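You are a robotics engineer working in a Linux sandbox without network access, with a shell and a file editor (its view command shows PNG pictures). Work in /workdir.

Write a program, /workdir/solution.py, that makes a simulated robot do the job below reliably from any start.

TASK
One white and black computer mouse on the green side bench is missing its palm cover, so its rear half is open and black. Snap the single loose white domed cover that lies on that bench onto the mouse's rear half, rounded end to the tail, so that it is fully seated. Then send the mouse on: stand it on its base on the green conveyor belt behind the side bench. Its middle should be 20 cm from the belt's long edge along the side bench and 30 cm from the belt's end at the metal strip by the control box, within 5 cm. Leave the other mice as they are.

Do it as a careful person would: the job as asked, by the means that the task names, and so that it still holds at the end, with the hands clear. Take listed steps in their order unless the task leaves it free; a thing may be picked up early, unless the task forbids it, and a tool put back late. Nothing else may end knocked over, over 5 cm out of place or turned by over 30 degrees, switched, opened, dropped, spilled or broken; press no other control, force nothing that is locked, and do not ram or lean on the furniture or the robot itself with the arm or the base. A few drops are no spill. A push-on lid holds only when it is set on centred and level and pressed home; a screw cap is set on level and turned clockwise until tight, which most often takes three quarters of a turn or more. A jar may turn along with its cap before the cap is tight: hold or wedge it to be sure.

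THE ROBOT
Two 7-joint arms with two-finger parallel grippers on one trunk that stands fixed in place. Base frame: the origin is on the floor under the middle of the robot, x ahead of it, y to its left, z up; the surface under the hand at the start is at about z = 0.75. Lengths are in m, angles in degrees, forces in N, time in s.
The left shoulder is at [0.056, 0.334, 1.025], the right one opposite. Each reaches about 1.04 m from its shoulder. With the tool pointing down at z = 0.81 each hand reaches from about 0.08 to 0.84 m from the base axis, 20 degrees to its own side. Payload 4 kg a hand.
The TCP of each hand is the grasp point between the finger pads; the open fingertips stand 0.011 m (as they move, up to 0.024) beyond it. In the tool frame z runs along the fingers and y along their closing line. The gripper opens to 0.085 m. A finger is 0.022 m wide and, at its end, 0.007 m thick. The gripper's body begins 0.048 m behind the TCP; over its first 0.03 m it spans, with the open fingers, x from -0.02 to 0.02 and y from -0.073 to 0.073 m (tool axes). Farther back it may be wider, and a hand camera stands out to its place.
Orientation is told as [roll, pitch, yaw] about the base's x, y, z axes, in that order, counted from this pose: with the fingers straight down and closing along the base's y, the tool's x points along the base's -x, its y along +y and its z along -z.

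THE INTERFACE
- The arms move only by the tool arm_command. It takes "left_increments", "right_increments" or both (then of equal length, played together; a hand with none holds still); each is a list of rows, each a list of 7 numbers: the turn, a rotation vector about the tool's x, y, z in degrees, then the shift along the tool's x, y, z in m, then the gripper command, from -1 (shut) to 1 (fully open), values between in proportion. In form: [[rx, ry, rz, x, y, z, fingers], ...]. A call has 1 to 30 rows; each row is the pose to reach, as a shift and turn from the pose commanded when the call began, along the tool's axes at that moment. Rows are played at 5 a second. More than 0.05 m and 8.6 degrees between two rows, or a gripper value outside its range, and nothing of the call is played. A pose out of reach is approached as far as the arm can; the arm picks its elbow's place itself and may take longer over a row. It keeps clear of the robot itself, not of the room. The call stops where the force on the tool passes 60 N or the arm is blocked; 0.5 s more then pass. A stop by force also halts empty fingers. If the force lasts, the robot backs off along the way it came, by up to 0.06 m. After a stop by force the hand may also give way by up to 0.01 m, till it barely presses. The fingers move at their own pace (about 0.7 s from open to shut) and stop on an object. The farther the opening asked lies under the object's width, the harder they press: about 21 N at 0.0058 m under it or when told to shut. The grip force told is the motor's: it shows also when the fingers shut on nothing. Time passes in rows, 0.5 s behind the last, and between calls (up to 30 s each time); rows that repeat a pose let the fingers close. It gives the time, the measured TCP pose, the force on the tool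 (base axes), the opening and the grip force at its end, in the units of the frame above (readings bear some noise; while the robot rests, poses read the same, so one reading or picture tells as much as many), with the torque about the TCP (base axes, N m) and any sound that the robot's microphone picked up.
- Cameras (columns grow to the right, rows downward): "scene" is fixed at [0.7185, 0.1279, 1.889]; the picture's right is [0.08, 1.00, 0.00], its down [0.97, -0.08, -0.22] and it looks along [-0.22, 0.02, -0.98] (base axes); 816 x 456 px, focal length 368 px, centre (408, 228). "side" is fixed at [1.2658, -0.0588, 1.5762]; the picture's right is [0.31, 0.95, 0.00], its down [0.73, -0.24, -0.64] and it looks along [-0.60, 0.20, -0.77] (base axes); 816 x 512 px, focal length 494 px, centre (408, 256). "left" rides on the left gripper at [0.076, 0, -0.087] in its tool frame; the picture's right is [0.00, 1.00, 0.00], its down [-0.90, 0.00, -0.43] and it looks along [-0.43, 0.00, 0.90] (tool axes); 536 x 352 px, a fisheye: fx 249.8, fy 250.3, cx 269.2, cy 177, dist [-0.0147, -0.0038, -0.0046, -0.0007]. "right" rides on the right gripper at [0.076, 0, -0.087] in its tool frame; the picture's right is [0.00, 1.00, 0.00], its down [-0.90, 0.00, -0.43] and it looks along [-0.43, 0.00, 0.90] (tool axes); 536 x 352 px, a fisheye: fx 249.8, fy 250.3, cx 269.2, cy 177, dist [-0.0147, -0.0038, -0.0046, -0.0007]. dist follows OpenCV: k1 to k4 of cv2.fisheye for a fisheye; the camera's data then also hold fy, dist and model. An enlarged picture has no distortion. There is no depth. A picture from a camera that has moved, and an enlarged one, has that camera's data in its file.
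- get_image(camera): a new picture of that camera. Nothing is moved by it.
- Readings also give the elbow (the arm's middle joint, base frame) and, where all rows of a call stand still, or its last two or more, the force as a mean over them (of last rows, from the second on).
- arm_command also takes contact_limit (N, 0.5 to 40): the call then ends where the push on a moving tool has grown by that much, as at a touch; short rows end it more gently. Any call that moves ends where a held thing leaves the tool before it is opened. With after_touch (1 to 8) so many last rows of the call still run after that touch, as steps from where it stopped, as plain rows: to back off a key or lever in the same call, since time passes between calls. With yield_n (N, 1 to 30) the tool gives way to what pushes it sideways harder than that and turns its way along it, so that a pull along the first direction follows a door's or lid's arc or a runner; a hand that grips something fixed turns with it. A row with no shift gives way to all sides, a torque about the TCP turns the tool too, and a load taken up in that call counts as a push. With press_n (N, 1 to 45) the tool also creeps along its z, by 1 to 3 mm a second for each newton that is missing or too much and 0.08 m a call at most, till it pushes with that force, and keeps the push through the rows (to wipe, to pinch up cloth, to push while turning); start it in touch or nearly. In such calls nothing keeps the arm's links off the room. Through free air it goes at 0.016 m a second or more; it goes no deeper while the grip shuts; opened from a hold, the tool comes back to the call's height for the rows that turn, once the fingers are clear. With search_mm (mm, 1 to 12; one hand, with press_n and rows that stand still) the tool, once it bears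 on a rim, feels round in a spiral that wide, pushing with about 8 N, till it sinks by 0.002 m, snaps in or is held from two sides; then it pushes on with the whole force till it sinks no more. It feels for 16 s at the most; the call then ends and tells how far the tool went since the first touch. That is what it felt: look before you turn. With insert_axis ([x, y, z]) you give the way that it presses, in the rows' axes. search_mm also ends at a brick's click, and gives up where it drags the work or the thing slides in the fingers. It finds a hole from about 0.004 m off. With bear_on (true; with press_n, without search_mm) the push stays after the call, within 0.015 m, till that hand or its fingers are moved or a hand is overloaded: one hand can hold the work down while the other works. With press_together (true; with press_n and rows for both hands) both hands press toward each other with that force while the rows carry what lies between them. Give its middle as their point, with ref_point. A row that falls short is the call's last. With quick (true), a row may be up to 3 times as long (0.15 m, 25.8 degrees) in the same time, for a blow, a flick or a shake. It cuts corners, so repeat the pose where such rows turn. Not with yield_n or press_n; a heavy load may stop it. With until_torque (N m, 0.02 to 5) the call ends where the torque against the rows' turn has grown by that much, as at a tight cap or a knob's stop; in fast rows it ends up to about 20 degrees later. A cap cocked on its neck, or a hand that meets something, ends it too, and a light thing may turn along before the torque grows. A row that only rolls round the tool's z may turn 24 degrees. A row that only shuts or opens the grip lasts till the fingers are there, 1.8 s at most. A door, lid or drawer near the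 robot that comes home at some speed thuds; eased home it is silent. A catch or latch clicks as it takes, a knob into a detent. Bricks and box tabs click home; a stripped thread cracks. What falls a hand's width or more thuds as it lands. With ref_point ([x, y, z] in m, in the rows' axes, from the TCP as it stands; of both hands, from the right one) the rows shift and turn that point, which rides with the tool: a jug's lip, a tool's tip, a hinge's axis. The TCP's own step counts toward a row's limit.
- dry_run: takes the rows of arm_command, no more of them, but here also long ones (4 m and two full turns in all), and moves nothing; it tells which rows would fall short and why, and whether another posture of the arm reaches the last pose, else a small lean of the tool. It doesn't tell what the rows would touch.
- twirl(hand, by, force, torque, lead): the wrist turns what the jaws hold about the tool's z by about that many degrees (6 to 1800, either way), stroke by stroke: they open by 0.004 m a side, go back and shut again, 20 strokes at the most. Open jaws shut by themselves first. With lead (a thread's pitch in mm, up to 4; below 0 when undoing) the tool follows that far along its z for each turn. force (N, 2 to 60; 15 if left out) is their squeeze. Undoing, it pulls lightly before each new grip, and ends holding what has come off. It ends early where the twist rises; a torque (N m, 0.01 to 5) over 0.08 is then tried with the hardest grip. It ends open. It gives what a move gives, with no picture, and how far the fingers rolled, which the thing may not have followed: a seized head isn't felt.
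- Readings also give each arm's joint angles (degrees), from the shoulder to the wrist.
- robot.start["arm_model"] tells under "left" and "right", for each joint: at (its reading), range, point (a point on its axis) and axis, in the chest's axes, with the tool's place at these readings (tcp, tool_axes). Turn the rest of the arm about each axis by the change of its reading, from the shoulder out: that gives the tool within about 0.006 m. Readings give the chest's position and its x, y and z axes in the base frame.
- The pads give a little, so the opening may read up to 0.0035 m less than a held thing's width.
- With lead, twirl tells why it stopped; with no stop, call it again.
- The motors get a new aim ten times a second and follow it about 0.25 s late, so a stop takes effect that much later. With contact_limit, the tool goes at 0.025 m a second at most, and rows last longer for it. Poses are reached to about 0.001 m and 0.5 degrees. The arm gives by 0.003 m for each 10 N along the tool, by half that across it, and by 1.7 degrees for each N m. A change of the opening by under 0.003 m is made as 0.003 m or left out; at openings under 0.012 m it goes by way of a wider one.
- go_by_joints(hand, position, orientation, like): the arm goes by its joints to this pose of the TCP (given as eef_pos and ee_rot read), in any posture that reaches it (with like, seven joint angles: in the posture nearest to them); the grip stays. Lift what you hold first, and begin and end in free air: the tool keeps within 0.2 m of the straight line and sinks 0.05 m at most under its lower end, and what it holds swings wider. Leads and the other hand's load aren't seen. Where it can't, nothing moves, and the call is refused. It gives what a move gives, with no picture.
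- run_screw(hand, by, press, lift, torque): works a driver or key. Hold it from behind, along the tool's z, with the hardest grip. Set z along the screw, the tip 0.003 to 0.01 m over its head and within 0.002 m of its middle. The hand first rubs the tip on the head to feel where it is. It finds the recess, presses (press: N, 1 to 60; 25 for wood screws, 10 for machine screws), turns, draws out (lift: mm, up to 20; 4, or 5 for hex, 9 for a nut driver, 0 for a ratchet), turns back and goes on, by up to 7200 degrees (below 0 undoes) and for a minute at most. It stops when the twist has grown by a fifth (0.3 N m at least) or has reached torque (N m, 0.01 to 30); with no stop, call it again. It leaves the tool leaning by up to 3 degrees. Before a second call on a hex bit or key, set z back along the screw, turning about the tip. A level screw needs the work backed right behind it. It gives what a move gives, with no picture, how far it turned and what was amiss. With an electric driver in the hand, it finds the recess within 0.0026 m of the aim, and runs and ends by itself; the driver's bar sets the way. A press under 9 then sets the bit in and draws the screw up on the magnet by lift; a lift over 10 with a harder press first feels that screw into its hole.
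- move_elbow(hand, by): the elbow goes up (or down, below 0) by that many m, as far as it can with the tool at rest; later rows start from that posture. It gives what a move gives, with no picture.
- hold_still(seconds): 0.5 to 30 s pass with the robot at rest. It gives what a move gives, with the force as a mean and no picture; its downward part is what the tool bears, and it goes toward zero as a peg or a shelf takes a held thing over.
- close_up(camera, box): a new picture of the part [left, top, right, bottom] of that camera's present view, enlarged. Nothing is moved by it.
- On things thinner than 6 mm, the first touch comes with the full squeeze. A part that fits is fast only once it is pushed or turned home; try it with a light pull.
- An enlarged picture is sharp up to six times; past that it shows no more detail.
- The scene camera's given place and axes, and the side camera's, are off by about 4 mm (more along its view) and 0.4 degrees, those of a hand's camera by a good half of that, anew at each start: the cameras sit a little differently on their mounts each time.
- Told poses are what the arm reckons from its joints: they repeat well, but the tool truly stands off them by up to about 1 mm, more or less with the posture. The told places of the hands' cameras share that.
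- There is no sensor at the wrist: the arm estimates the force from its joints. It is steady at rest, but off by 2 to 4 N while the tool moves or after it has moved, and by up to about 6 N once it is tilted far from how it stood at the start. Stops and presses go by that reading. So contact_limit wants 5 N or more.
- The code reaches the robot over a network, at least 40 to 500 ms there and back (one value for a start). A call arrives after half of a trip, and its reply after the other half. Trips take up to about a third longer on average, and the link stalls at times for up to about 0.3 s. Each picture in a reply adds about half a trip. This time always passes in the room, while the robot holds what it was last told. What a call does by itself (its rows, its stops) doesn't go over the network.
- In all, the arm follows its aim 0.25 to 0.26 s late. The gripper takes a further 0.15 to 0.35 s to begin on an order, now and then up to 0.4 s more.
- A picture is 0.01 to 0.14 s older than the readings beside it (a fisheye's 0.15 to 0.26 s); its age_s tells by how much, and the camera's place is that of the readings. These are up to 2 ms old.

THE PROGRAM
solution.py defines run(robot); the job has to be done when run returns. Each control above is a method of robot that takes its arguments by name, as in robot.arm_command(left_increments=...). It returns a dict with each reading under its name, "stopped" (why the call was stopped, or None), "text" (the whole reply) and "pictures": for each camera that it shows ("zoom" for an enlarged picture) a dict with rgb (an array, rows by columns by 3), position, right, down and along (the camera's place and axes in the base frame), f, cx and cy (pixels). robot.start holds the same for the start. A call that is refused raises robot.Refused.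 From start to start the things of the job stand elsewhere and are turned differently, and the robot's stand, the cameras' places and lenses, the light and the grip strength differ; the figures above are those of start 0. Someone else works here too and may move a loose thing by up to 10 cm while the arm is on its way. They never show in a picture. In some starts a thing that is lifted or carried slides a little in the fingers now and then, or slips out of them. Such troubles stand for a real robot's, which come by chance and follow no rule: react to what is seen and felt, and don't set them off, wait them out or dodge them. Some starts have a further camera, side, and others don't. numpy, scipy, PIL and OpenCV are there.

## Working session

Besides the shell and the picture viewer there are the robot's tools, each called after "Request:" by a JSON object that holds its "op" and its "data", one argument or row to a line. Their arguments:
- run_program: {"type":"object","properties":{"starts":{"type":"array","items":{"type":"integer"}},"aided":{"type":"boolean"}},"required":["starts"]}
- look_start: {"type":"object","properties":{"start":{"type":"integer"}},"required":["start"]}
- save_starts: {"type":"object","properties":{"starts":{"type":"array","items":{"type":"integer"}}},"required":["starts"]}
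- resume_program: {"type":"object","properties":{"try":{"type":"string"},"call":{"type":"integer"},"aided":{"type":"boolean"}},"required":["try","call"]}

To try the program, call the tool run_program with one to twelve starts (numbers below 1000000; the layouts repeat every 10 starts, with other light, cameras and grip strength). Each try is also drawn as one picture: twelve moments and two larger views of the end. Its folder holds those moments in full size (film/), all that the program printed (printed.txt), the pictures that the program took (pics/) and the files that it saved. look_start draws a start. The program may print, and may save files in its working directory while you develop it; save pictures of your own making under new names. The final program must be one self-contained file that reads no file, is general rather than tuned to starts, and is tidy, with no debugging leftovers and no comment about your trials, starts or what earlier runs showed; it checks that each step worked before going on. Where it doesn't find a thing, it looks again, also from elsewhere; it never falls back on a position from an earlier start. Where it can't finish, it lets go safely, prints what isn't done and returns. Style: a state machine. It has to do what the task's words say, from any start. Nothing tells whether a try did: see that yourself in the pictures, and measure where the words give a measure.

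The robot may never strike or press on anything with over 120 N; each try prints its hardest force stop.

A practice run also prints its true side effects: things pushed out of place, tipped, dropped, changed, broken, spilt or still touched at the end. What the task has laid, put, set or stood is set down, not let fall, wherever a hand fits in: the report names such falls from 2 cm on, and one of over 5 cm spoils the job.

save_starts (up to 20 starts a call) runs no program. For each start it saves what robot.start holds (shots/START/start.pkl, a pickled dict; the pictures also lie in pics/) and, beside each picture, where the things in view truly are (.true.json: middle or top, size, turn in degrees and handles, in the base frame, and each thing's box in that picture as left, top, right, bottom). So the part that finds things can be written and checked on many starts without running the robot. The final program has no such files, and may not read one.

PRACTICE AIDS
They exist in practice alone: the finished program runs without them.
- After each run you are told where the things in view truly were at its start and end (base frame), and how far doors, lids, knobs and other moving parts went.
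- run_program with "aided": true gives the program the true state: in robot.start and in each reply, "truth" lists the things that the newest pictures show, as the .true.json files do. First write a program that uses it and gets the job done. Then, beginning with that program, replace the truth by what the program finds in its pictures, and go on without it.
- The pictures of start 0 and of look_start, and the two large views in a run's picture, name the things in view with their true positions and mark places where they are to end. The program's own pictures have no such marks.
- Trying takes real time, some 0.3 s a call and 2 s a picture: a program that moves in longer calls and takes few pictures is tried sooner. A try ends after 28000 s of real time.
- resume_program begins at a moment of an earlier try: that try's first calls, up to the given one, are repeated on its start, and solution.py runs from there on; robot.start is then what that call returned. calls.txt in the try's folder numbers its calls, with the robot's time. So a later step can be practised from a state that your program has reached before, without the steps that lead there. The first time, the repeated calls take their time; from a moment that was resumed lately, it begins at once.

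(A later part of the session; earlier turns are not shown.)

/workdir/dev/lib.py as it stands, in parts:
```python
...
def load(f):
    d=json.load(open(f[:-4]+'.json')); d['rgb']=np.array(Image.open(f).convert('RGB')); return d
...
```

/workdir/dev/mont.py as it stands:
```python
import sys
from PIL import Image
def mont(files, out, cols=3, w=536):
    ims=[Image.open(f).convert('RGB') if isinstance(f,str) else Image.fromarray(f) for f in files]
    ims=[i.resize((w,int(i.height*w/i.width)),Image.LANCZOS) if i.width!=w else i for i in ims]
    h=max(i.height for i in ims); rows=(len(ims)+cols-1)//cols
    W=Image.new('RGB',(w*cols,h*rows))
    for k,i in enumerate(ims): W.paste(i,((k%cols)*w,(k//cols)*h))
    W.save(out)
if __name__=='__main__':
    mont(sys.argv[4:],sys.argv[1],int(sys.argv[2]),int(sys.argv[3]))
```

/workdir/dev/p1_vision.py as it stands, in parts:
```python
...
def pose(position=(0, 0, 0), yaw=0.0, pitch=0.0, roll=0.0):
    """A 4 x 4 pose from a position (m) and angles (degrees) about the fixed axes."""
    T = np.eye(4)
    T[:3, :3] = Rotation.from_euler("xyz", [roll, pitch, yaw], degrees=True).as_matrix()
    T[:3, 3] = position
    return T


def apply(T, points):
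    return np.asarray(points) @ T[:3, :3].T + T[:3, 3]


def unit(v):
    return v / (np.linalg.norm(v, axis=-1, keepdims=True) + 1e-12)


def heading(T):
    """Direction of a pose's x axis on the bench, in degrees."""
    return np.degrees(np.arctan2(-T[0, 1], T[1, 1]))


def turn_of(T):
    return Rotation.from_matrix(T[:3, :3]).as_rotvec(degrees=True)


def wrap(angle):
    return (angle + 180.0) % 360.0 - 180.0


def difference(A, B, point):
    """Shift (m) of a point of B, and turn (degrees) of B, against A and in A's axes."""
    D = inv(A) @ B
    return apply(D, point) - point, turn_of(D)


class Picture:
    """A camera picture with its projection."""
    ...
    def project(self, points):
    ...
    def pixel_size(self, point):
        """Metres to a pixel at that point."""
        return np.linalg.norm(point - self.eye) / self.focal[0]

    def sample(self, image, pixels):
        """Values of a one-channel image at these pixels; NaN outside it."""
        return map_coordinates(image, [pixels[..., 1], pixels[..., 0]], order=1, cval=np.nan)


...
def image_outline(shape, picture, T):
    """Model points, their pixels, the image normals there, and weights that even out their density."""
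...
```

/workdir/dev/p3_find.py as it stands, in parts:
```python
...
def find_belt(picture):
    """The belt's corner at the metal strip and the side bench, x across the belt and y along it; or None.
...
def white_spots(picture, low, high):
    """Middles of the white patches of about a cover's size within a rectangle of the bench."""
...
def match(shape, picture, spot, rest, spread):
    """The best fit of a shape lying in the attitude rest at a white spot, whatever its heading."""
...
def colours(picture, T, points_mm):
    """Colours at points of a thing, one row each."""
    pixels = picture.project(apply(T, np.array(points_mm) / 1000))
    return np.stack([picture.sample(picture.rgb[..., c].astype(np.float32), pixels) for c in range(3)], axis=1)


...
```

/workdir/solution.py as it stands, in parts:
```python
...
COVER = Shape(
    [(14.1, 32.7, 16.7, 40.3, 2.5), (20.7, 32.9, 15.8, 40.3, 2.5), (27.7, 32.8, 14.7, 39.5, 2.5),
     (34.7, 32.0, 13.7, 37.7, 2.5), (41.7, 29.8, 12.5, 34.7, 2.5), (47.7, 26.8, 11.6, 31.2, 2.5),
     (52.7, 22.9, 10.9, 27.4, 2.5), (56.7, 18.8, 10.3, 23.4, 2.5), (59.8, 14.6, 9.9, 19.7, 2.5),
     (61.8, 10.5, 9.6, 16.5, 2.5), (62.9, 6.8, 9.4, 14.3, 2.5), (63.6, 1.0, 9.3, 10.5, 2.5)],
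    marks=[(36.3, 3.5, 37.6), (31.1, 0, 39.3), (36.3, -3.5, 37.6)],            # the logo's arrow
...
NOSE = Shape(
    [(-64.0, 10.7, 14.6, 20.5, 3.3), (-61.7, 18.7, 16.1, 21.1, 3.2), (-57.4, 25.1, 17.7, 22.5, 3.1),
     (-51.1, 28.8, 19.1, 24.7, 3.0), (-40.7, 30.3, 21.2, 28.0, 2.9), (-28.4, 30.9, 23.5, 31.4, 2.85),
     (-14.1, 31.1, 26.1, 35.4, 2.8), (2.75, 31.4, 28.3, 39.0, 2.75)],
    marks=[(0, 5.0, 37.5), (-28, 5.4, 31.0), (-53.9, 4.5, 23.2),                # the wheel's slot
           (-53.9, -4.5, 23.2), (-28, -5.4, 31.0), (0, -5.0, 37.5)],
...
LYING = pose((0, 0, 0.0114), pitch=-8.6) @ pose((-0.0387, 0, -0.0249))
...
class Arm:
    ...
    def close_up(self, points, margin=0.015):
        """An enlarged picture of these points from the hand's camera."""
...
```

```bash
cd /workdir; cat dev/p3_find.py dev/p4_arm.py dev/x_common.py dev/lib.py
```

```text
# ------------------------------------------------------------------- finding

def plan_view(picture, frame, xs, ys):
    """The picture as seen from above: colours over a grid in the frame's xy plane, NaN out of view."""
    grid = np.stack(np.meshgrid(xs, ys, [0.0], indexing="ij"), axis=-1)[:, :, 0]
    pixels = picture.project(apply(frame, grid))
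    blur = 0.4 * (xs[1] - xs[0]) / picture.pixel_size(apply(frame, grid.mean(axis=(0, 1))))
    rgb = cv2.GaussianBlur(picture.rgb.astype(np.float32), (0, 0), blur)
    return np.stack([picture.sample(rgb[..., c], pixels) for c in range(3)], axis=-1)


def find_belt(picture):
    """The belt's corner at the metal strip and the side bench, x across the belt and y along it; or None.

    The strip is a long light bar with the belt beside it; the belt is a yellower green than the bench.
    """
    cell = 0.004
    xs, ys = np.arange(0.3, 1.3, cell), np.arange(-0.65, 0.75, cell)
    best, corner = 0.0, None

    def ahead(image, rows, columns):
        return np.roll(image, (-rows, -columns), axis=(0, 1))

    def mean_ahead(image, rows, columns):
        return cv2.blur(np.nan_to_num(image), (columns, rows), anchor=(0, 0), borderType=cv2.BORDER_CONSTANT)

    for yaw in np.arange(-20, 21, 2):
        frame = pose((0, 0, BELT_Z), yaw)
        red, green, blue = plan_view(picture, frame, xs, ys).transpose(2, 0, 1) + 1
        is_green = green > 1.15 * red
        blueness = (blue - red) / np.maximum(green - red, 5)
        strip = np.clip((ahead(red, 0, -3) - ahead(red, 0, 3)) / 60, 0, 1) * ahead(is_green, 0, 3)
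        seam = np.clip((ahead(blueness, -3, 0) - ahead(blueness, 3, 0)) / 0.15, -1, 1)
        seam *= ahead(is_green, -3, 0) & ahead(is_green, 3, 0)
        bar = mean_ahead(strip, 90, 1) - 0.5 * ahead(mean_ahead(strip, 20, 1), -22, 0)
        score = cv2.GaussianBlur(np.clip(bar, 0, 1) * np.clip(mean_ahead(seam, 1, 105), 0, 1), (0, 0), 2)
        i, j = np.unravel_index(np.argmax(score), score.shape)
        if score[i, j] > best:
            best, corner = score[i, j], frame @ pose((xs[i], ys[j], 0))
    find_belt.best = best
    return corner if best > 0.25 else None


def white_spots(picture, low, high):
    """Middles of the white patches of about a cover's size within a rectangle of the bench."""
    cell, rim = 0.003, 0.06
    xs, ys = (np.arange(a - rim, b + rim, cell) for a, b in zip(low, high))
    white = plan_view(picture, pose((0, 0, BENCH_Z + 0.022)), xs, ys).min(axis=2)
    white = np.nan_to_num(white, nan=30.0)
    spots = cv2.GaussianBlur(white, (0, 0), 0.016 / cell) - cv2.GaussianBlur(white, (0, 0), 0.036 / cell)
    peaks = np.argwhere((spots == maximum_filter(spots, 11)) & (spots > 10))
    places = [np.array([xs[i], ys[j]]) for i, j in sorted(peaks, key=lambda p: -spots[tuple(p)])]
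    return [p for p in places if np.all(p > low) and np.all(p < high)][:12]


def match(shape, picture, spot, rest, spread):
    """The best fit of a shape lying in the attitude rest at a white spot, whatever its heading."""
    centred = pose((*-apply(rest, shape.middle)[:2], BENCH_Z)) @ rest
    shifts = np.array([(x, y, 0) for x in np.arange(-3, 4) for y in np.arange(-3, 4)]) * 0.003
    middle = np.r_[spot, BENCH_Z + 0.022]
    image_shifts = picture.project(middle + shifts) - picture.project(middle)
    side = max(0.0025 / picture.pixel_size(middle), 1.5)
    guesses = []
    for yaw in range(0, 360, 12):
        guess = pose((*spot, 0), yaw) @ centred
        _, pixels, normals, weights = image_outline(shape, picture, guess)
        inner, outer = (picture.sample(picture.white, pixels + way * side * normals + image_shifts[:, None])
                        for way in (-1, 1))
        contrast = np.nan_to_num(np.clip(2 * (inner - outer) / (inner + 20), -1, 1)) @ weights / weights.sum()
        guesses.append((contrast.max(), pose(shifts[contrast.argmax()]) @ guess))
    guesses.sort(key=lambda g: -g[0])
    if guesses[0][0] < 0.4:
        return None, 0.0
    return max((fit(shape, picture, guess, spread) for _, guess in guesses[:3]), key=lambda f: f[1])


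def colours(picture, T, points_mm):
    """Colours at points of a thing, one row each."""
    pixels = picture.project(apply(T, np.array(points_mm) / 1000))
    return np.stack([picture.sample(picture.rgb[..., c].astype(np.float32), pixels) for c in range(3)], axis=1)


def rear_brightness(picture, mouse):
    """How light the mouse's rear half is against its buttons: near 0 when open, near 1 with a cover on."""
    rear = colours(picture, mouse, [(x, y, 33 - 0.3 * (x - 22)) for x in (24, 32, 40) for y in (-16, -5, 5, 16)])
    front = colours(picture, mouse, [(x, y, 34 + 0.25 * x) for x in (-35, -22, -8) for y in (-18, 18)])
    return np.median(rear.min(axis=1)) / np.median(front.min(axis=1))


def has_yellow_keys(picture, mouse):
    red, green, blue = colours(picture, mouse, [(x, 0, 38.5 + 0.2 * x) for x in (-6, -10, -14)]).T
    return bool(np.max((np.minimum(red, green) - blue) / (green + 20)) > 0.15)


def find_things(picture, low, high):
    """Poses of the mice and of the loose covers within a rectangle of the bench."""
    mice, covers = [], []
    for spot in white_spots(picture, low, high):
        mouse, score = match(NOSE, picture, spot, np.eye(4), ON_BENCH)
        if score > MIN_FIT and has_yellow_keys(picture, mouse):
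            mice.append(mouse); find_things.log.append(('m', mouse, score))
            continue
        cover, score = match(COVER, picture, spot, LYING, ON_BENCH)
        if score > MIN_FIT:
            covers.append(cover); find_things.log.append(('c', cover, score))
    loose = [c for c in covers if all(np.linalg.norm(difference(m, c, COVER.middle)[0][:2]) > 0.03 for m in mice)]
    return mice, loose
find_things.log=[]


# ----------------------------------------------------------------------- arm

DOWN = pose(pitch=180)          # the tool with its fingers straight down
CAMERA_MOUNT = np.array([0.0757, 0.0, -0.087])
OPEN, SHUT = 1.0, -1.0


class Arm:
    """One arm, moved by poses of its tool in the base frame."""

    def __init__(self, robot, hand):
        self.robot, self.hand = robot, hand
        self.reply = robot.start
        self.grip = OPEN

    def reading(self, name):
        return self.reply[f"{self.hand}_{name}"]

    @property
    def tool(self):
        return pose(self.reading("eef_pos"), *self.reading("ee_rot")[::-1]) @ DOWN

    def play(self, rows, **options):
        rows = [[float(value) for value in row] for row in rows]
        self.reply = self.robot.arm_command(**{f"{self.hand}_increments": rows}, **options)
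        return self.reply["stopped"]

    def move(self, target, step=0.03, turn=7.0, **options):
        """Go straight to a pose. Returns why the move was stopped, or None."""
        while True:
            way = inv(self.tool) @ target
            full = np.r_[turn_of(way), way[:3, 3]]
            count = int(max(np.linalg.norm(full[:3]) / turn, np.linalg.norm(full[3:]) / step)) + 1
            shares = np.minimum(np.arange(1, count + 2) / count, 1)[:30]
            stopped = self.play([[*(full * share), self.grip] for share in shares], **options)
            if stopped or shares[-1] == 1:
                return stopped

    def fingers(self, grip):
        self.grip = grip
        self.play([[0, 0, 0, 0, 0, 0, grip]] * 2)

    def picture(self, data):
        return Picture(data, apply(self.tool, CAMERA_MOUNT))

    def close_up(self, points, margin=0.015):
        """An enlarged picture of these points from the hand's camera."""
        view = self.picture(self.robot.get_image(camera=self.hand)["pictures"][self.hand])
        pixels = view.project(points)
        pad = margin / view.pixel_size(np.mean(points, axis=0))
        low = np.clip(pixels.min(axis=0) - pad, 0, view.size - 40)
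        high = np.clip(pixels.max(axis=0) + pad, low + 40, view.size)
        reply = self.robot.close_up(camera=self.hand, box=[int(v) for v in (*low, *high)])
        return self.picture(reply["pictures"]["zoom"])

np.set_printoptions(precision=1,suppress=True,linewidth=200)
def tru(r): return [(o['name'][:5], o['centre'], o['yaw'], o['tilt']) for o in r['truth'] if o['name'] in ('white palm cover', 'finished mouse') and o['centre'][0]<0.65]
def rep(A,tag):
    r=A.reply; h=A.hand
    print(tag, r['clock'], (r['stopped'] or '')[:60], A.reading('eef_pos'), A.reading('force'), A.reading('finger_gap'), A.reading('finger_force'), [l for l in r['text'].split('\n') if not l.startswith(('left', 'right', 'chest', 'clock','stopped'))])
def measure(A,M,held,tag=''):
    C=A.tool@held
    C,sc=fit(COVER,A.close_up(apply(C,COVER.points),0.01),C,[5,1.5,5,2,8,2],0.006)
    M,sm=fit(NOSE,A.close_up(apply(M,NOSE.points),0.01),M,[10,10,1.5,.3,.3,10])
    d,a=difference(M,C,COVER.middle)
    print('  ',tag,'scores %.2f %.2f'%(sc,sm),'M',M[:3,3]*1e3,'%.1f'%heading(M),'cover vs seat',d*1e3,a)
    return M,inv(A.tool)@C
def pick(robot):
    T = {o['name']: o for o in robot.start['truth'][::-1]}
    c = np.array(T['white palm cover']['centre']); m = np.array(T['finished mouse']['centre']); tail = T['finished mouse']['yaw'] + 90
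    A = Arm(robot, 'left'); B = Arm(robot, 'right')
    B.move(pose([0.45, -0.38, 1.0])@DOWN)
    g=np.array([c[0]-0.012,c[1],0.7675])
    A.move(pose(g+[0,0,0.08])@DOWN); A.move(pose(g+[0,0,0.02])@DOWN); A.move(pose(g)@DOWN,step=0.01); A.fingers(SHUT); rep(A,'shut')
    held=inv(A.tool)@pose((c[0],c[1],0.75))@LYING
    A.move(pose(g+[0,0,0.06])@DOWN)
    M=pose((m[0],m[1],0.75),tail)
    A.move(pose((0,0,0.04))@M@inv(held)); rep(A,'over')
    return A,B,M,held
import os,json,glob,pickle,sys
_d=os.path.dirname(os.path.abspath(__file__))
for _f in sorted(glob.glob(_d+'/p[0-9]_*.py')): exec(compile(open(_f).read(),_f,'exec'))
from PIL import Image
from mont import mont
np.set_printoptions(precision=2,suppress=True,linewidth=170)
def load(f):
    d=json.load(open(f[:-4]+'.json')); d['rgb']=np.array(Image.open(f).convert('RGB')); return d
def draw(pic,*items):
    im=pic.rgb.copy()
    for sh,T in items:
        for u in image_outline(sh,pic,T)[1]: cv2.circle(im,(int(round(u[0])),int(round(u[1]))),1,(255,0,0),-1)
    return im
```

```bash
cd /workdir; cat dev/x2.py; cat dev/t_find.py
```

```text
def run(robot):
    A=Arm(robot,'left'); A.grip=SHUT
    M=pose((0.5266,0.0896,0.748),120); held=inv(A.tool)@pose((0,0,0.016))@M
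    M,held=measure(A,M,held,'hover')
    A.move(pose((0,0,0.012))@M@inv(held)); A.move(pose((0,0,-0.003))@M@inv(held),step=0.001,contact_limit=5); rep(A,'touch')
    for f in (6,9,12,15,18,22,26,30):
        A.play([[0,0,0,0,0,0,SHUT]]*6,press_n=f,insert_axis=list(map(float,-A.tool[2,:3]))); rep(A,'press %d'%f)
        M,held=measure(A,M,held)
    print(A.reply['text'][:100],list(A.reply)[-8:])
    print(tru(robot.get_image(camera='left')))
    C=A.tool@held
    A.fingers(OPEN); A.move(pose((0,0,0.03))@A.tool); M,held=measure(A,M,inv(A.tool)@C,'free')
    A.move(pose((0,0,0.05))@A.tool); M,held=measure(A,M,inv(A.tool)@C,'free')
    print(tru(robot.get_image(camera='left')))
    print(' \n'*900)
from lib import *
import time
from multiprocessing import Pool
def truth(i):
    T={}
    for j in range(i%10,40,10):
        for f in glob.glob(f'../shots/{j}/pics/*.true.json'):
            for o in json.load(open(f))['things']:
                p=o.get('centre',o.get('top'))
                if o['name']=='conveyor belt' or p[0]<0.6: T[o['name']]=(np.array(p),o.get('yaw'))
    return T
def one(i):
    s=pickle.load(open(f'../shots/{i}/start.pkl','rb')); T=truth(i); out=f'{i:2d}'
    for c in ('scene','side','left','right'):
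        if c not in s['pictures']: continue
        pic=Picture(s['pictures'][c]); t0=time.time()
        out+=f' |{c[:2]} '
        if c in('scene','side'):
            b=find_belt(pic)
            out+= 'B%.2f '%find_belt.best+('--- ' if b is None else '%3.0f,%3.0f '%tuple((apply(b,[.2,.3,0])-T['conveyor belt'][0]+[.05,.1,0])[:2]*1e3))
        find_things.log.clear(); mice,cov=find_things(pic,(0.3,-0.35),(0.72,0.35))
        for k,P,sc in find_things.log:
            if k=='m':
                rb=rear_brightness(pic,P)
                if not rb<0.5: continue
                e=np.linalg.norm(P[:2,3]-T['finished mouse'][0][:2])*1e3; a=wrap(heading(P)-90-T['finished mouse'][1])
            else:
                if not any(P is q for q in cov): continue
                e=np.linalg.norm(apply(P,COVER.middle)[:2]-T['white palm cover'][0][:2])*1e3; a=wrap(heading(P))
            out+=(f'{k}{sc*100:.0f} ' if e<12 and abs(a)<12 else f'{k.upper()}{sc*100:.0f}!({e:.0f},{a:.0f}) ')
    return out
if __name__=='__main__':
    t=time.time()
    with Pool(2) as p: print('\n'.join(p.map(one,range(40))))
    print(time.time()-t)
```

View /workdir/start0/pics/000_scene.png

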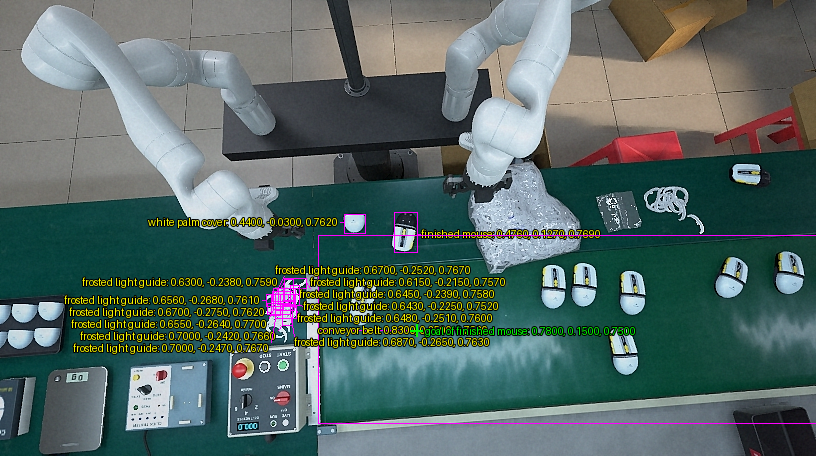

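View /workdir/start0/pics/000_side.png

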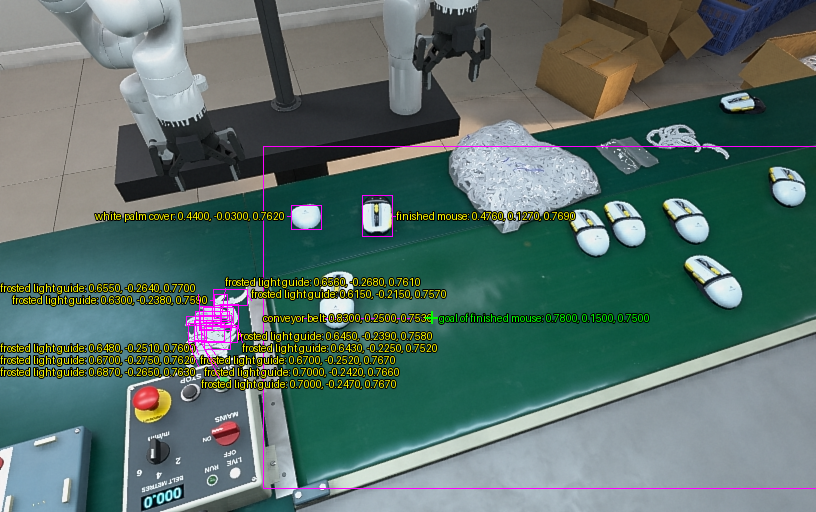

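```bash
cd /workdir; ls runs/008_start2 runs/008_start2/pics | head -40; cat dev/mont.py; python3 - <<'E'
import pickle
s=pickle.load(open('shots/3/start.pkl','rb'))
print(s.keys()); print(s['arm_model']['left'])
import json,glob
for f in glob.glob('shots/3/pics/*scene.true.json'):
    for o in json.load(open(f))['things']: print(o)
E
```

```text
runs/008_start2:
calls.txt
film
film.png
pics
printed.txt
solution.py

runs/008_start2/pics:
156_left.json
156_left.png
157_zoom.json
157_zoom.png
158_left.json
158_left.png
159_zoom.json
159_zoom.png
164_left.json
164_left.png
165_zoom.json
165_zoom.png
166_left.json
166_left.png
167_zoom.json
167_zoom.png
169_left.json
169_left.png
170_zoom.json
170_zoom.png
171_left.json
171_left.png
172_zoom.json
172_zoom.png
175_left.json
175_left.png
176_zoom.json
176_zoom.png
177_left.json
177_left.png
178_zoom.json
import sys
from PIL import Image
def mont(files, out, cols=3, w=536):
    ims=[Image.open(f).convert('RGB') if isinstance(f,str) else Image.fromarray(f) for f in files]
    ims=[i.resize((w,int(i.height*w/i.width)),Image.LANCZOS) if i.width!=w else i for i in ims]
    h=max(i.height for i in ims); rows=(len(ims)+cols-1)//cols
    W=Image.new('RGB',(w*cols,h*rows))
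    for k,i in enumerate(ims): W.paste(i,((k%cols)*w,(k//cols)*h))
    W.save(out)
if __name__=='__main__':
    mont(sys.argv[4:],sys.argv[1],int(sys.argv[2]),int(sys.argv[3]))
dict_keys(['stopped', 'text', 'clock', 'left_eef_pos', 'left_ee_rot', 'left_force', 'left_ft_torque', 'left_finger_gap', 'left_finger_force', 'left_joint angles', 'left_elbow', 'right_eef_pos', 'right_ee_rot', 'right_force', 'right_ft_torque', 'right_finger_gap', 'right_finger_force', 'right_joint angles', 'right_elbow', 'chest position', 'chest axes', 'pictures', 'arm_model'])
{'at': [-37.07, 34.15, -72.87, 93.04, 33.28, 77.91, 139.66], 'range': [[-175.0, 175.0], [-126.0, 126.0], [-175.0, 175.0], [2.0, 145.0], [-175.0, 175.0], [-117.0, 117.0], [-175.0, 175.0]], 'point': [[0.06, 0.33, -0.1284], [0.0568, 0.3343, 0.0], [0.1472, 0.4106, 0.1741], [0.2385, 0.4772, 0.3516], [0.391, 0.3408, 0.3115], [0.4699, 0.2736, 0.2894], [0.4699, 0.2735, 0.1219]], 'axis': [[0.0, 0.0, -1.0], [-0.6027, 0.7979, 0.0], [0.4479, 0.3383, 0.8276], [0.4535, 0.7117, -0.5364], [0.7457, -0.6327, -0.209], [0.647, 0.7625, 0.0002], [0.0005, -0.0002, -1.0]], 'slides': [False, False, False, False, False, False, False], 'tcp': [0.4699, 0.2734, -0.0201], 'tool_axes': [[-1.0, -0.0004, -0.0005], [-0.0004, 1.0, -0.0002], [0.0005, -0.0002, -1.0]]}
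{'name': 'finished mouse', 'centre': [0.536, 0.053, 0.769], 'size': [0.066, 0.126, 0.039], 'yaw': -152.0, 'tilt': 0, 'foot_top_z': [0.75, 0.789], 'box': [353, 180, 394, 222]}
{'name': 'conveyor belt', 'top': [0.83, 0.2, 0.753], 'size': [0.72, 0.3], 'yaw': -90.0, 'box': [286, 81, 816, 415]}
{'name': 'bag of light guides', 'centre': [0.455, 0.45, 0.798], 'size': [0.342, 0.349, 0.095], 'yaw': -90.0, 'tilt': 0, 'foot_top_z': [0.75, 0.846], 'box': [438, 71, 571, 202]}
{'name': 'white palm cover', 'centre': [0.44, -0.08, 0.762], 'size': [0.066, 0.049, 0.031], 'yaw': -90.0, 'tilt': 9, 'foot_top_z': [0.743, 0.781], 'box': [301, 172, 327, 195]}
{'name': 'frosted light guide', 'centre': [0.615, -0.265, 0.757], 'size': [0.065, 0.004, 0.023], 'yaw': -81.0, 'tilt': 99, 'foot_top_z': [0.748, 0.766], 'box': [249, 258, 274, 274]}
{'name': 'frosted light guide', 'centre': [0.63, -0.288, 0.759], 'size': [0.065, 0.004, 0.023], 'yaw': 0.0, 'tilt': 90, 'foot_top_z': [0.75, 0.768], 'box': [250, 263, 262, 287]}
{'name': 'left mouse button', 'centre': [0.658, -0.074, 0.78], 'handles': [[0.643, -0.068, 0.78]], 'moves': 'turns', 'axis': [-0.26, -0.97, 0.0], 'pivot': [0.691, -0.064, 0.787], 'now': -0.0, 'shut_open': [0.0, 1.0], 'box': [333, 244, 345, 270]}
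{'name': 'frosted light guide', 'centre': [0.643, -0.275, 0.752], 'size': [0.065, 0.004, 0.023], 'yaw': -157.0, 'tilt': 90, 'foot_top_z': [0.75, 0.754], 'box': [256, 271, 270, 292]}
{'name': 'scroll wheel', 'centre': [0.52, 0.084, 0.774], 'moves': 'turns', 'axis': [-0.88, -0.48, 0.0], 'pivot': [0.52, 0.084, 0.774], 'now': -0.0, 'shut_open': [0.0, 360.0]}
{'name': 'frosted light guide', 'centre': [0.645, -0.289, 0.758], 'size': [0.065, 0.004, 0.023], 'yaw': -134.0, 'tilt': 119, 'foot_top_z': [0.748, 0.769], 'box': [243, 275, 267, 290]}
{'name': 'right mouse button', 'centre': [0.54, 0.085, 0.777], 'handles': [[0.53, 0.098, 0.777]], 'moves': 'turns', 'axis': [-0.88, -0.48, 0.0], 'pivot': [0.537, 0.051, 0.784], 'now': -0.0, 'shut_open': [0.0, 1.0], 'box': [373, 184, 395, 208]}
{'name': 'frosted light guide', 'centre': [0.655, -0.314, 0.77], 'size': [0.065, 0.004, 0.023], 'yaw': -180.0, 'tilt': 110, 'foot_top_z': [0.756, 0.785], 'box': [240, 276, 252, 300]}
{'name': 'frosted light guide', 'centre': [0.648, -0.301, 0.76], 'size': [0.065, 0.004, 0.023], 'yaw': -110.0, 'tilt': 121, 'foot_top_z': [0.746, 0.775], 'box': [238, 280, 264, 287]}
{'name': 'left mouse button', 'centre': [0.508, 0.068, 0.777], 'handles': [[0.502, 0.083, 0.777]], 'moves': 'turns', 'axis': [-0.88, -0.48, 0.0], 'pivot': [0.537, 0.051, 0.784], 'now': -0.0, 'shut_open': [0.0, 1.0], 'box': [363, 180, 389, 198]}
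{'name': 'scroll wheel', 'centre': [0.655, -0.054, 0.777], 'moves': 'turns', 'axis': [-0.26, -0.97, 0.0], 'pivot': [0.655, -0.054, 0.777], 'now': -0.0, 'shut_open': [0.0, 360.0]}
{'name': 'yellow speed button', 'centre': [0.532, 0.062, 0.784], 'moves': 'slides', 'axis': [0.0, 0.0, -1.0], 'now': -0.0, 'shut_open': [0.0, 0.001]}
```

```bash
cd /workdir/dev; cat > p0_head.py <<'E'
"""Snap the loose palm cover onto the open mouse, then stand the mouse on the conveyor belt."""
from collections import Counter

import cv2
import numpy as np
from numpy.linalg import inv, norm
from scipy.ndimage import map_coordinates, maximum_filter
from scipy.spatial.distance import cdist
from scipy.spatial.transform import Rotation

BENCH_Z = 0.75
BELT_Z = 0.753
GOAL = np.array([0.20, 0.30, 0.0])      # from the belt's corner: across the belt, along it

MIN_EDGE = 3.0                          # grey levels a pixel that make an edge
MIN_FIT = 0.6                           # share of an outline that must lie on edges
# How far a guessed pose may be off: mm along, then degrees about, the thing's own x, y and z.
ON_BENCH = (10, 10, 3, 0.3, 0.3, 15)
IN_HAND = (5, 1.5, 5, 2, 8, 2)
ON_MOUSE = (4, 4, 4, 4, 6, 4)
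E
sed -i 's/np\.linalg\.norm/norm/g' p1_vision.py p3_find.py
python3 - <<'E'
s=open('p3_find.py').read()
s=s.replace("    find_belt.best = best\n","")
i=s.index('def rear_brightness')
s=s[:i]+'''def is_open(picture, mouse):
    """Is the mouse's rear half dark against its buttons?"""
    rear = colours(picture, mouse, [(x, y, 33 - 0.3 * (x - 22)) for x in (24, 32, 40) for y in (-16, -5, 5, 16)])
    front = colours(picture, mouse, [(x, y, 34 + 0.25 * x) for x in (-35, -22, -8) for y in (-18, 18)])
    return np.median(rear.min(axis=1)) < 0.5 * np.median(front.min(axis=1))


def has_yellow_keys(picture, mouse):
    red, green, blue = colours(picture, mouse, [(x, 0, 38.5 + 0.2 * x) for x in (-6, -10, -14)]).T
    return np.max((np.minimum(red, green) - blue) / (green + 20)) > 0.15


def lies_alone(picture, cover):
    """Is the cover white all over, with the green of the bench round it?"""
    _, pixels, normals, weights = image_outline(COVER, picture, cover)
    middle = picture.project(apply(cover, COVER.middle))
    inside = picture.sample(picture.white, middle + 0.7 * (pixels - middle))
    around = pixels + unit(pixels - middle) * 0.012 / picture.pixel_size(cover[:3, 3])
    red, green = (picture.sample(picture.rgb[..., c].astype(np.float32), around) for c in (0, 1))
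    return (np.percentile(inside, 10) > 0.6 * np.median(inside)
            and np.average(green > 1.15 * red, weights=weights) > 0.6)


def find_things(picture, low, high):
    """The mice and the loose covers within a rectangle of the bench, each kind with its best fit first."""
    mice, covers = [], []
    for spot in white_spots(picture, low, high):
        mouse, score = match(NOSE, picture, spot, np.eye(4), ON_BENCH)
        if score > MIN_FIT and has_yellow_keys(picture, mouse):
            mice.append((score, mouse))
            continue
        cover, score = match(COVER, picture, spot, LYING, ON_BENCH)
        if score > MIN_FIT and lies_alone(picture, cover):
            covers.append((score, cover))
    mice, covers = ([T for _, T in sorted(found, key=lambda f: -f[0])] for found in (mice, covers))
    return mice, [c for c in covers if all(norm(difference(m, c, COVER.middle)[0][:2]) > 0.03 for m in mice)]
'''
open('p3_find.py','w').write(s)
E
cat > p4_arm.py <<'E'


# ----------------------------------------------------------------------- arm

DOWN = pose(pitch=180)                  # the tool with its fingers straight down
CAMERA_MOUNT = np.array([0.0757, 0.0, -0.087])
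WRIST = np.array([0.0, 0.0, -0.31])     # in the tool's frame
REACH = 0.70                            # from the shoulder to the wrist, with the elbow still bent
MAX_ROLL = 165                          # of the last joint
OPEN, SHUT = 1.0, -1.0


def box_round(view, points, margin):
    """The part of a picture that shows these points."""
    pixels = view.project(points)
    pad = margin / view.pixel_size(np.mean(points, axis=0))
    low = np.clip(pixels.min(axis=0) - pad, 0, view.size - 40)
    high = np.clip(pixels.max(axis=0) + pad, low + 40, view.size)
    return [int(v) for v in (*low, *high)]


class Arm:
    """One arm, moved by poses of its tool in the base frame."""

    def __init__(self, robot, hand):
        self.robot, self.hand = robot, hand
        self.side = 1 if hand == "left" else -1
        self.reply = start = robot.start
        self.shoulder = start["chest position"] + np.dot(start["arm_model"][hand]["point"][1], start["chest axes"])
        self.grip = OPEN
        self.heard_snap = False

    def reading(self, name):
        return self.reply[f"{self.hand}_{name}"]

    @property
    def tool(self):
        return pose(self.reading("eef_pos"), *self.reading("ee_rot")[::-1]) @ DOWN

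    def bearing(self, point):
        """Direction from the shoulder to a point, in degrees."""
        x, y = point[:2] - self.shoulder[:2]
        return np.degrees(np.arctan2(y, x))

    def roll(self, T):
        """About how far the last joint stands from its middle with the tool at this pose."""
        return wrap(heading(T) - self.bearing(T[:3, 3]) - 150 * self.side)

    def reaches(self, T):
        return norm(apply(T, WRIST) - self.shoulder) < REACH

    def play(self, rows, **options):
        rows = [[*map(float, row), self.grip] for row in rows]
        self.reply = self.robot.arm_command(**{f"{self.hand}_increments": rows}, **options)
        self.heard_snap |= any(line.startswith("heard") and "snap" in line for line in self.reply["text"].splitlines())
        return self.reply["stopped"]

    def move(self, target, step=0.03, **options):
        """Go straight to a pose, turning the way that the wrist allows. Returns why it was stopped, or None."""
        start = self.tool
        spin = wrap(heading(target) - heading(start))
        if abs(spin) > 25:
            allowed = (self.roll(target) + self.side * self.reading("joint angles")[6]
                       + self.bearing(target[:3, 3]) - self.bearing(start[:3, 3]))
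            spin += 360 * round((allowed - spin) / 360)
        tilt = turn_of(inv(pose(yaw=spin) @ start) @ target)
        shift = target[:3, 3] - start[:3, 3]
        count = int(max(np.hypot(spin, norm(tilt)) / 7, norm(shift) / step)) + 1
        path = []
        for share in np.arange(1, count + 1) / count:
            T = pose(yaw=share * spin) @ start
            T[:3, :3] = T[:3, :3] @ Rotation.from_rotvec(share * tilt, degrees=True).as_matrix()
            T[:3, 3] = start[:3, 3] + share * shift
            path.append(T)
        for first in range(0, count, 24):
            ways = inv(self.tool) @ path[first:first + 24]
            rows = [[*turn_of(way), *way[:3, 3]] for way in ways]
            stopped = self.play(rows + rows[-1:], **options)
            if stopped:
                return stopped
        return None

    def is_at(self, T, tolerance=0.003):
        shift, turn = difference(self.tool, T, np.zeros(3))
        return norm(shift) < tolerance and norm(turn) < 3

    def rise_to(self, height):
        """Bring the TCP up to a height, unless it is higher."""
        rise = height - self.tool[2, 3]
        return self.move(raised(self.tool, rise), step=0.015) if rise > 0.002 else None

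    def travel(self, target):
        """Go to a pose with an empty hand, by a way above the things on the bench."""
        self.rise_to(CLEAR_Z)
        self.move(raised(target, max(CLEAR_Z - target[2, 3], 0)), step=0.04)
        if target[2, 3] < CLEAR_Z:
            self.move(target, step=0.02)

    def park(self):
        place = self.shoulder + (0.35, 0.12 * self.side, 0)
        target = pose(place, self.bearing(place) + 40 * self.side) @ DOWN
        if not self.is_at(target):
            self.travel(target)

    def fingers(self, grip):
        self.grip = grip
        self.play(np.zeros((2, 6)))

    def press_down(self, force):
        self.play(np.zeros((8, 6)), press_n=float(force), insert_axis=[float(v) for v in -self.tool[2, :3]])

    def holds(self):
        """Do the fingers grip something as wide as the mouse or its cover?"""
        return self.grip == SHUT and 0.056 < self.reading("finger_gap") < 0.072

    def view(self):
        return Picture(self.robot.get_image(camera=self.hand)["pictures"][self.hand], apply(self.tool, CAMERA_MOUNT))

    def measure(self, shape, guess, spread):
        """The pose of a thing near a guess, from an enlarged picture of the hand's camera; or None."""
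        view = Picture(self.robot.start["pictures"][self.hand])
        view.eye, view.axes = apply(self.tool, CAMERA_MOUNT), self.camera_axes @ self.tool[:3, :3].T
        box = box_round(view, apply(guess, shape.points), 0.014)
        zoom = Picture(self.robot.close_up(camera=self.hand, box=box)["pictures"]["zoom"], view.eye)
        found, score = fit(shape, zoom, guess, spread, 0.006)
        return found if score > MIN_FIT else None
E
python3 - <<'E'
s=open('/workdir/dev/p4_arm.py').read()
s=s.replace("        self.grip = OPEN\n        self.heard_snap","        self.camera_axes = Picture(start[\"pictures\"][hand]).axes @ self.tool[:3, :3]\n        self.grip = OPEN\n        self.heard_snap")
s=s.replace("OPEN, SHUT = 1.0, -1.0\n","CLEAR_Z = BENCH_Z + 0.13                # a TCP this high passes over all that lies on the bench\nOPEN, SHUT = 1.0, -1.0\n")
open('/workdir/dev/p4_arm.py','w').write(s)
s=open('/workdir/dev/p1_vision.py').read()
s=s.replace("def unit(v):","def raised(T, height):\n    return pose((0, 0, height)) @ T\n\n\ndef unit(v):")
open('/workdir/dev/p1_vision.py','w').write(s)
E
cat > p5_job.py <<'E'


# ----------------------------------------------------------------------- job

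FINGERTIP = 0.017                       # beyond the TCP, when the fingers span a mouse
SHUT_FINGERTIP = 0.024
# The tool in the cover's frame: across its widest part, with the fingertips down at its rim.
COVER_GRASP = inv(LYING) @ pose((-0.012, 0, FINGERTIP + 0.0006)) @ DOWN
# The tool in the mouse's frame, with the shut fingertips flat on the cover.
PRESS_POSE = pose((0.031, 0, 0.0387), pitch=14) @ DOWN @ pose((0, 0, -SHUT_FINGERTIP))
COVER_LIFT, MOUSE_LIFT = 0.046, 0.022
MAX_VISITS = 8


def mouse_grasp(lean, toward_tail):
    """The tool in the mouse's frame, gripping behind the thumb buttons and leaning away from its camera."""
    tip = (0.016 if toward_tail else 0.027, 0, 0.006 + 0.011 * np.sin(np.radians(lean)))
    return pose(tip, 0 if toward_tail else 180, lean) @ DOWN @ pose((0, 0, -FINGERTIP))


class GiveUp(Exception):
    pass


class Job:
    """The state machine: each state does one step, checks it and returns the next state."""

    def __init__(self, robot):
        self.robot = robot
        self.left, self.right = Arm(robot, "left"), Arm(robot, "right")
        self.arm = self.left
        self.belt = self.mouse = self.cover = None
        self.held = None                # the carried thing in the tool's frame
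        self.seated = self.delivered = False
        self.visits = Counter()

    def run(self):
        state = self.survey
        try:
            while state:
                self.visits[state.__name__] += 1
                if self.visits[state.__name__] > MAX_VISITS:
                    raise GiveUp(f"the step '{state.__name__}' keeps failing")
                state = state()
        except (GiveUp, self.robot.Refused) as reason:
            self.let_go()
            undone = "the mouse is not in its place on the belt"
            print(f"Not done: {undone if self.seated else 'the cover is not seated and ' + undone} ({reason}).")
        else:
            print("Done: the cover is seated and the mouse stands on the belt.")

    # Looking

    @property
    def goal(self):
        return apply(self.belt, GOAL)

    def fixed_cameras(self):
        return [camera for camera in ("side", "scene") if camera in self.robot.start["pictures"]]

    def search_area(self):
        """Two corners of the rectangle to search: the side bench, later the belt up to the goal as well."""
        corners = apply(self.belt, [(x, y, 0) for x in (-0.3, 0.3 if self.seated else 0.06) for y in (-0.1, 0.5)])
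        return corners[:, :2].min(axis=0), corners[:, :2].max(axis=0)

    def views(self):
        """Pictures of the search area: from the fixed cameras, then from the hand at several places."""
        low, high = self.search_area()
        corners = [(x, y, BENCH_Z) for x in (low[0], high[0]) for y in (low[1], high[1])]
        for camera in self.fixed_cameras():
            box = box_round(Picture(self.robot.start["pictures"][camera]), corners, 0.06)
            yield Picture(self.robot.close_up(camera=camera, box=box)["pictures"]["zoom"])
        for along in (0.3, 0.1):
            for turn in (90, 170):
                place = apply(self.belt, (-0.13, along, 0.2))
                self.arm.travel(pose(place, self.arm.bearing(place) + turn * self.arm.side) @ DOWN)
                yield self.arm.view()

    def pick_out(self, picture, low, high):
        """Our mouse and the loose cover within a rectangle of the bench, or None for each."""
        mice, covers = find_things(picture, low, high)
        if self.seated:
            mice = [m for m in mice if norm(m[:2, 3] - self.mouse[:2, 3]) < 0.12]
        else:
            mice = [m for m in mice if is_open(picture, m)]
        return next(iter(mice), None), next(iter(covers), None)

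    def look_closely(self, shape, last):
        """The mouse or the cover by the hand's camera, at its last place or near it; or None."""
        found = self.arm.measure(shape, last, ON_BENCH)
        if found is None:
            middle = apply(last, shape.middle)[:2]
            mouse, cover = self.pick_out(self.arm.view(), middle - 0.14, middle + 0.14)
            found = mouse if shape is NOSE else cover
        return found

    def seat_error(self):
        """How far the cover is from its seat: mm and degrees in the mouse's axes."""
        shift, turn = difference(self.mouse, self.cover, COVER.middle)
        return shift * 1000, turn

    def is_in_line(self):
        """Does the cover sit square over its catches?"""
        shift, turn = self.seat_error()
        return abs(shift[0]) < 1.8 and abs(shift[1]) < 1.2 and shift[2] < 3.5 and norm(turn) < 5

    def is_flush(self):
        return self.is_in_line() and self.seat_error()[0][2] < 1.0

    def measure_both(self, spread):
        """Measure the mouse and the cover from one place, so that the camera's errors cancel."""
        mouse = self.arm.measure(NOSE, self.mouse, ON_BENCH)
        cover = self.arm.measure(COVER, self.cover, spread)
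        if mouse is None or cover is None:
            return False
        self.mouse, self.cover = mouse, cover
        return True

    # Handling

    def use(self, arm):
        (self.right if arm is self.left else self.left).park()
        self.arm = arm

    def take(self, shape, thing, grasp):
        """Close in on a thing, looking again on the way, and grip it. Returns its pose, or None."""
        arm = self.arm
        arm.travel(raised(thing @ grasp, 0.10))
        for _ in range(4):
            thing = self.look_closely(shape, thing)
            if thing is None:
                return None
            target = thing @ grasp
            above = target @ pose((0, 0, -0.04))
            if arm.is_at(above, 0.005):
                break
            if norm(arm.tool[:2, 3] - above[:2, 3]) > 0.04 or abs(wrap(heading(above) - heading(arm.tool))) > 25:
                arm.travel(above)
            else:
                arm.move(above, step=0.02)
        else:
            return None
        arm.move(above)
        arm.move(target, step=0.004, contact_limit=8)
        if arm.is_at(target):
            arm.fingers(SHUT)
        if not arm.holds():
            self.back_off()
            return None
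        self.held = inv(arm.tool) @ thing
        return thing

    def back_off(self, distance=0.045):
        """Open the fingers and draw them back."""
        self.arm.fingers(OPEN)
        self.arm.move(self.arm.tool @ pose((0, 0, -distance)), step=0.01)
        self.held = None

    def lower(self, target):
        """Lower what is held until it touches, to a little under this pose at the most."""
        self.arm.move(raised(target, 0.008), step=0.01, contact_limit=8)
        self.arm.move(raised(target, -0.008), step=0.001, contact_limit=6)

    def let_go(self):
        """Set down what is held and take both hands away."""
        try:
            if self.arm.holds():
                thing = self.arm.tool @ self.held
                self.lower(raised(self.arm.tool, BENCH_Z - apply(thing, (COVER.points))[:, 2].min()))
            self.back_off()
            self.arm.park()
        except self.robot.Refused as reason:
            print(f"The hand could not be taken away: {reason}")

    # States

    def survey(self):
        """Find the belt's corner, the mouse and the cover."""
        self.left.park()
        self.right.park()
        for camera in self.fixed_cameras():
            if self.belt is None:
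                self.belt = find_belt(Picture(self.robot.get_image(camera=camera)["pictures"][camera]))
        if self.belt is None:
            return self.survey
        mouse = cover = None
        for picture in self.views():
            seen = self.pick_out(picture, *self.search_area())
            mouse, cover = (new if old is None else old for old, new in zip((mouse, cover), seen))
            if mouse is not None and (self.seated or cover is not None):
                self.mouse, self.cover = mouse, mouse if self.seated else cover
                return self.pick_mouse if self.seated else self.pick_cover
        return self.survey

    def pick_cover(self):
        """Grip the cover, with the hand whose wrist can turn it to the mouse, and lift it."""
        def strain(arm):
            at_cover, at_mouse = (abs(arm.roll(T @ COVER_GRASP)) for T in (self.cover, self.mouse))
            return at_cover > MAX_ROLL, max(at_cover, at_mouse) + (0 if arm is self.left else 20)

        self.use(min(self.left, self.right, key=strain))
        cover = self.take(COVER, self.cover, COVER_GRASP)
        if cover is None:
            return self.survey
        self.cover = cover
        self.arm.move(raised(self.arm.tool, COVER_LIFT), step=0.012)
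        return self.align_cover

    def align_cover(self):
        """Bring the cover over its seat and lower it in stages, measuring both before each."""
        arm = self.arm
        for height in (0.03, 0.03, 0.018, 0.018, 0.018):
            arm.move(raised(self.mouse @ inv(self.held), height), step=0.02)
            if not arm.holds():
                self.back_off()
                return self.survey
            mouse = self.look_closely(NOSE, self.mouse)
            self.cover = arm.measure(COVER, arm.tool @ self.held, IN_HAND)
            if mouse is None or self.cover is None:
                raise GiveUp("lost")
            self.mouse, self.held = mouse, inv(arm.tool) @ self.cover
            shift, turn = self.seat_error()
            if height < 0.02 and norm(shift[:2]) < 1.0 and norm(turn) < 2:
                return self.set_cover
        return self.align_cover

    def set_cover(self):
        """Set the cover on its catches and push it down as hard as the grip bears."""
        arm = self.arm
        arm.heard_snap = False
        seat = self.mouse @ inv(self.held)
        arm.move(raised(seat, 0.008), step=0.003)
        arm.move(raised(seat, -0.003), step=0.001, contact_limit=6)
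        self.cover = arm.tool @ self.held
        if not (self.measure_both(IN_HAND) and self.is_in_line()):
            arm.move(raised(arm.tool, 0.02), step=0.005)
            return self.align_cover
        arm.press_down(np.clip(0.6 * arm.reading("finger_force"), 10, 27))
        self.cover = self.mouse
        self.back_off()
        return self.inspect

    def inspect(self):
        """See whether the cover is home."""
        if not self.measure_both(ON_MOUSE):
            return self.survey
        if self.is_flush() and self.arm.heard_snap:
            self.seated = True
            return self.pick_mouse
        return self.press_cover if self.is_in_line() else self.pick_cover

    def press_cover(self):
        """Press the cover home with the shut fingertips."""
        arm = self.arm
        target = self.mouse @ PRESS_POSE
        arm.move(raised(target, 0.025))
        arm.fingers(SHUT)
        arm.move(raised(target, 0.008), step=0.005)
        arm.move(raised(target, -0.004), step=0.001, contact_limit=6)
        arm.press_down(30)
        arm.move(raised(target, 0.02), step=0.005)
        arm.fingers(OPEN)
        arm.move(raised(self.mouse @ COVER_GRASP, 0.045))
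        return self.inspect

    def stand_at_goal(self, arm, grasp):
        """The mouse's pose at the goal in which the gripping hand leans toward its shoulder."""
        return pose(self.goal, arm.bearing(self.goal) + 180 - heading(grasp))

    def pick_mouse(self):
        """Grip the mouse, with the hand leaning as far as the reach to the goal needs, and lift it."""
        arm = min(self.left, self.right, key=lambda a: norm(self.goal - a.shoulder))
        toward_tail = abs(arm.roll(self.mouse)) < 90
        grasps = [mouse_grasp(lean, toward_tail) for lean in range(0, 41, 2)]
        grasp = next((g for g in grasps if arm.reaches(self.stand_at_goal(arm, g) @ g)), grasps[-1])
        self.use(arm)
        mouse = self.take(NOSE, self.mouse, grasp)
        if mouse is None:
            return self.survey
        self.mouse = mouse
        arm.move(raised(arm.tool, MOUSE_LIFT), step=0.008)
        return self.place_mouse

    def place_mouse(self):
        """Carry the mouse low, along the bench and then across the belt, and set it down at the goal."""
        arm = self.arm
        stand = self.stand_at_goal(arm, inv(self.held))
        across = apply(inv(self.belt), self.mouse[:3, 3])[0]
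        corner = pose(apply(self.belt, (across, GOAL[1], 0)), heading(stand))
        for way_point in (corner, stand):
            arm.move(raised(way_point @ inv(self.held), MOUSE_LIFT), step=0.02)
            self.mouse = arm.tool @ self.held
            if not arm.holds():
                self.back_off()
                return self.survey
        self.lower(stand @ inv(self.held))
        self.mouse = self.cover = stand
        self.back_off(0.06)
        return self.check_mouse

    def check_mouse(self):
        """See that the mouse stands at the goal, and take the hand away."""
        if not self.measure_both(ON_MOUSE):
            return self.survey
        if norm(self.mouse[:2, 3] - self.goal[:2]) > 0.025:
            return self.pick_mouse
        self.arm.park()
        return None


def run(robot):
    Job(robot).run()
E
cat > x_debug.py <<'E'


np.set_printoptions(precision=1,suppress=True,linewidth=200)
def _P(T): return '-' if T is None else '[%.1f %.1f %.1f|%.1f %.1f %.1f]'%(*T[:3,3]*1e3,*Rotation.from_matrix(T[:3,:3]).as_euler('xyz',degrees=True))
def _wrap(cls,name,after,before=None):
    f=getattr(cls,name)
    def g(self,*a,**k):
        if before: before(self,*a,**k)
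        r=f(self,*a,**k)
        if after: after(self,r,*a,**k)
        return r
    g.__name__=name; setattr(cls,name,g)
def _play(A,r,rows,**k):
    R=A.reply; ex=[l for l in R['text'].split('\n') if not l.startswith(('left', 'right', 'chest', 'clock','stopped','truth'))]
    j=A.reading('joint angles')
    print('  mv',A.hand[0],'t%.0f'%R['clock'],len(rows),_P(A.tool@DOWN),'F',np.array(A.reading('force')),'g%.1f/%.0f'%(A.reading('finger_gap')*1e3,A.reading('finger_force')),'j4,6,7 %.0f %.0f %.0f'%(j[3],j[5],j[6]),'roll %.0f'%A.roll(A.tool),''.join(x[0] for x in k),(r or '')[:70],str(ex)[:150] if ex else '')
_wrap(Arm,'play',_play)
_fit=fit; _sc=[0]
def fit(*a,**k):
    r=_fit(*a,**k); _sc[0]=r; return r
_wrap(Arm,'measure',lambda A,r,sh,g,sp: print('  ms','cover' if sh is COVER else 'nose','%.2f'%_sc[0][1],_P(_sc[0][0]),'d',difference(g,_sc[0][0],sh.middle)[0]*1e3))
_wrap(Job,'pick_out',lambda J,r,*a: print('  pick_out',_P(r[0]),_P(r[1])))
_wrap(Job,'measure_both',lambda J,r,*a: print('  both',r,*J.seat_error()))
for _n in [n for n in Job.__dict__ if list(Job.__dict__).index(n)>=list(Job.__dict__).index('survey') and callable(getattr(Job,n)) and not n.startswith('_') and n!='stand_at_goal']:
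    _wrap(Job,_n,None,lambda J,_n=_n: print('ST',_n))
def run(robot):
    J=Job(robot)
    try: J.run()
    finally:
        print('SUM',dict(J.visits),'goal',J.goal*1e3 if J.belt is not None else None,'t',J.arm.reply['clock'])
        print(' \n'*900)
E
cat > mk.sh <<'E'
#!/bin/sh
cd /workdir/dev; cat p[0-9]_*.py "$@" > ../solution.py; python3 -m py_compile ../solution.py
E
chmod +x mk.sh; ./mk.sh x_debug.py
```

```text
(no output)
```

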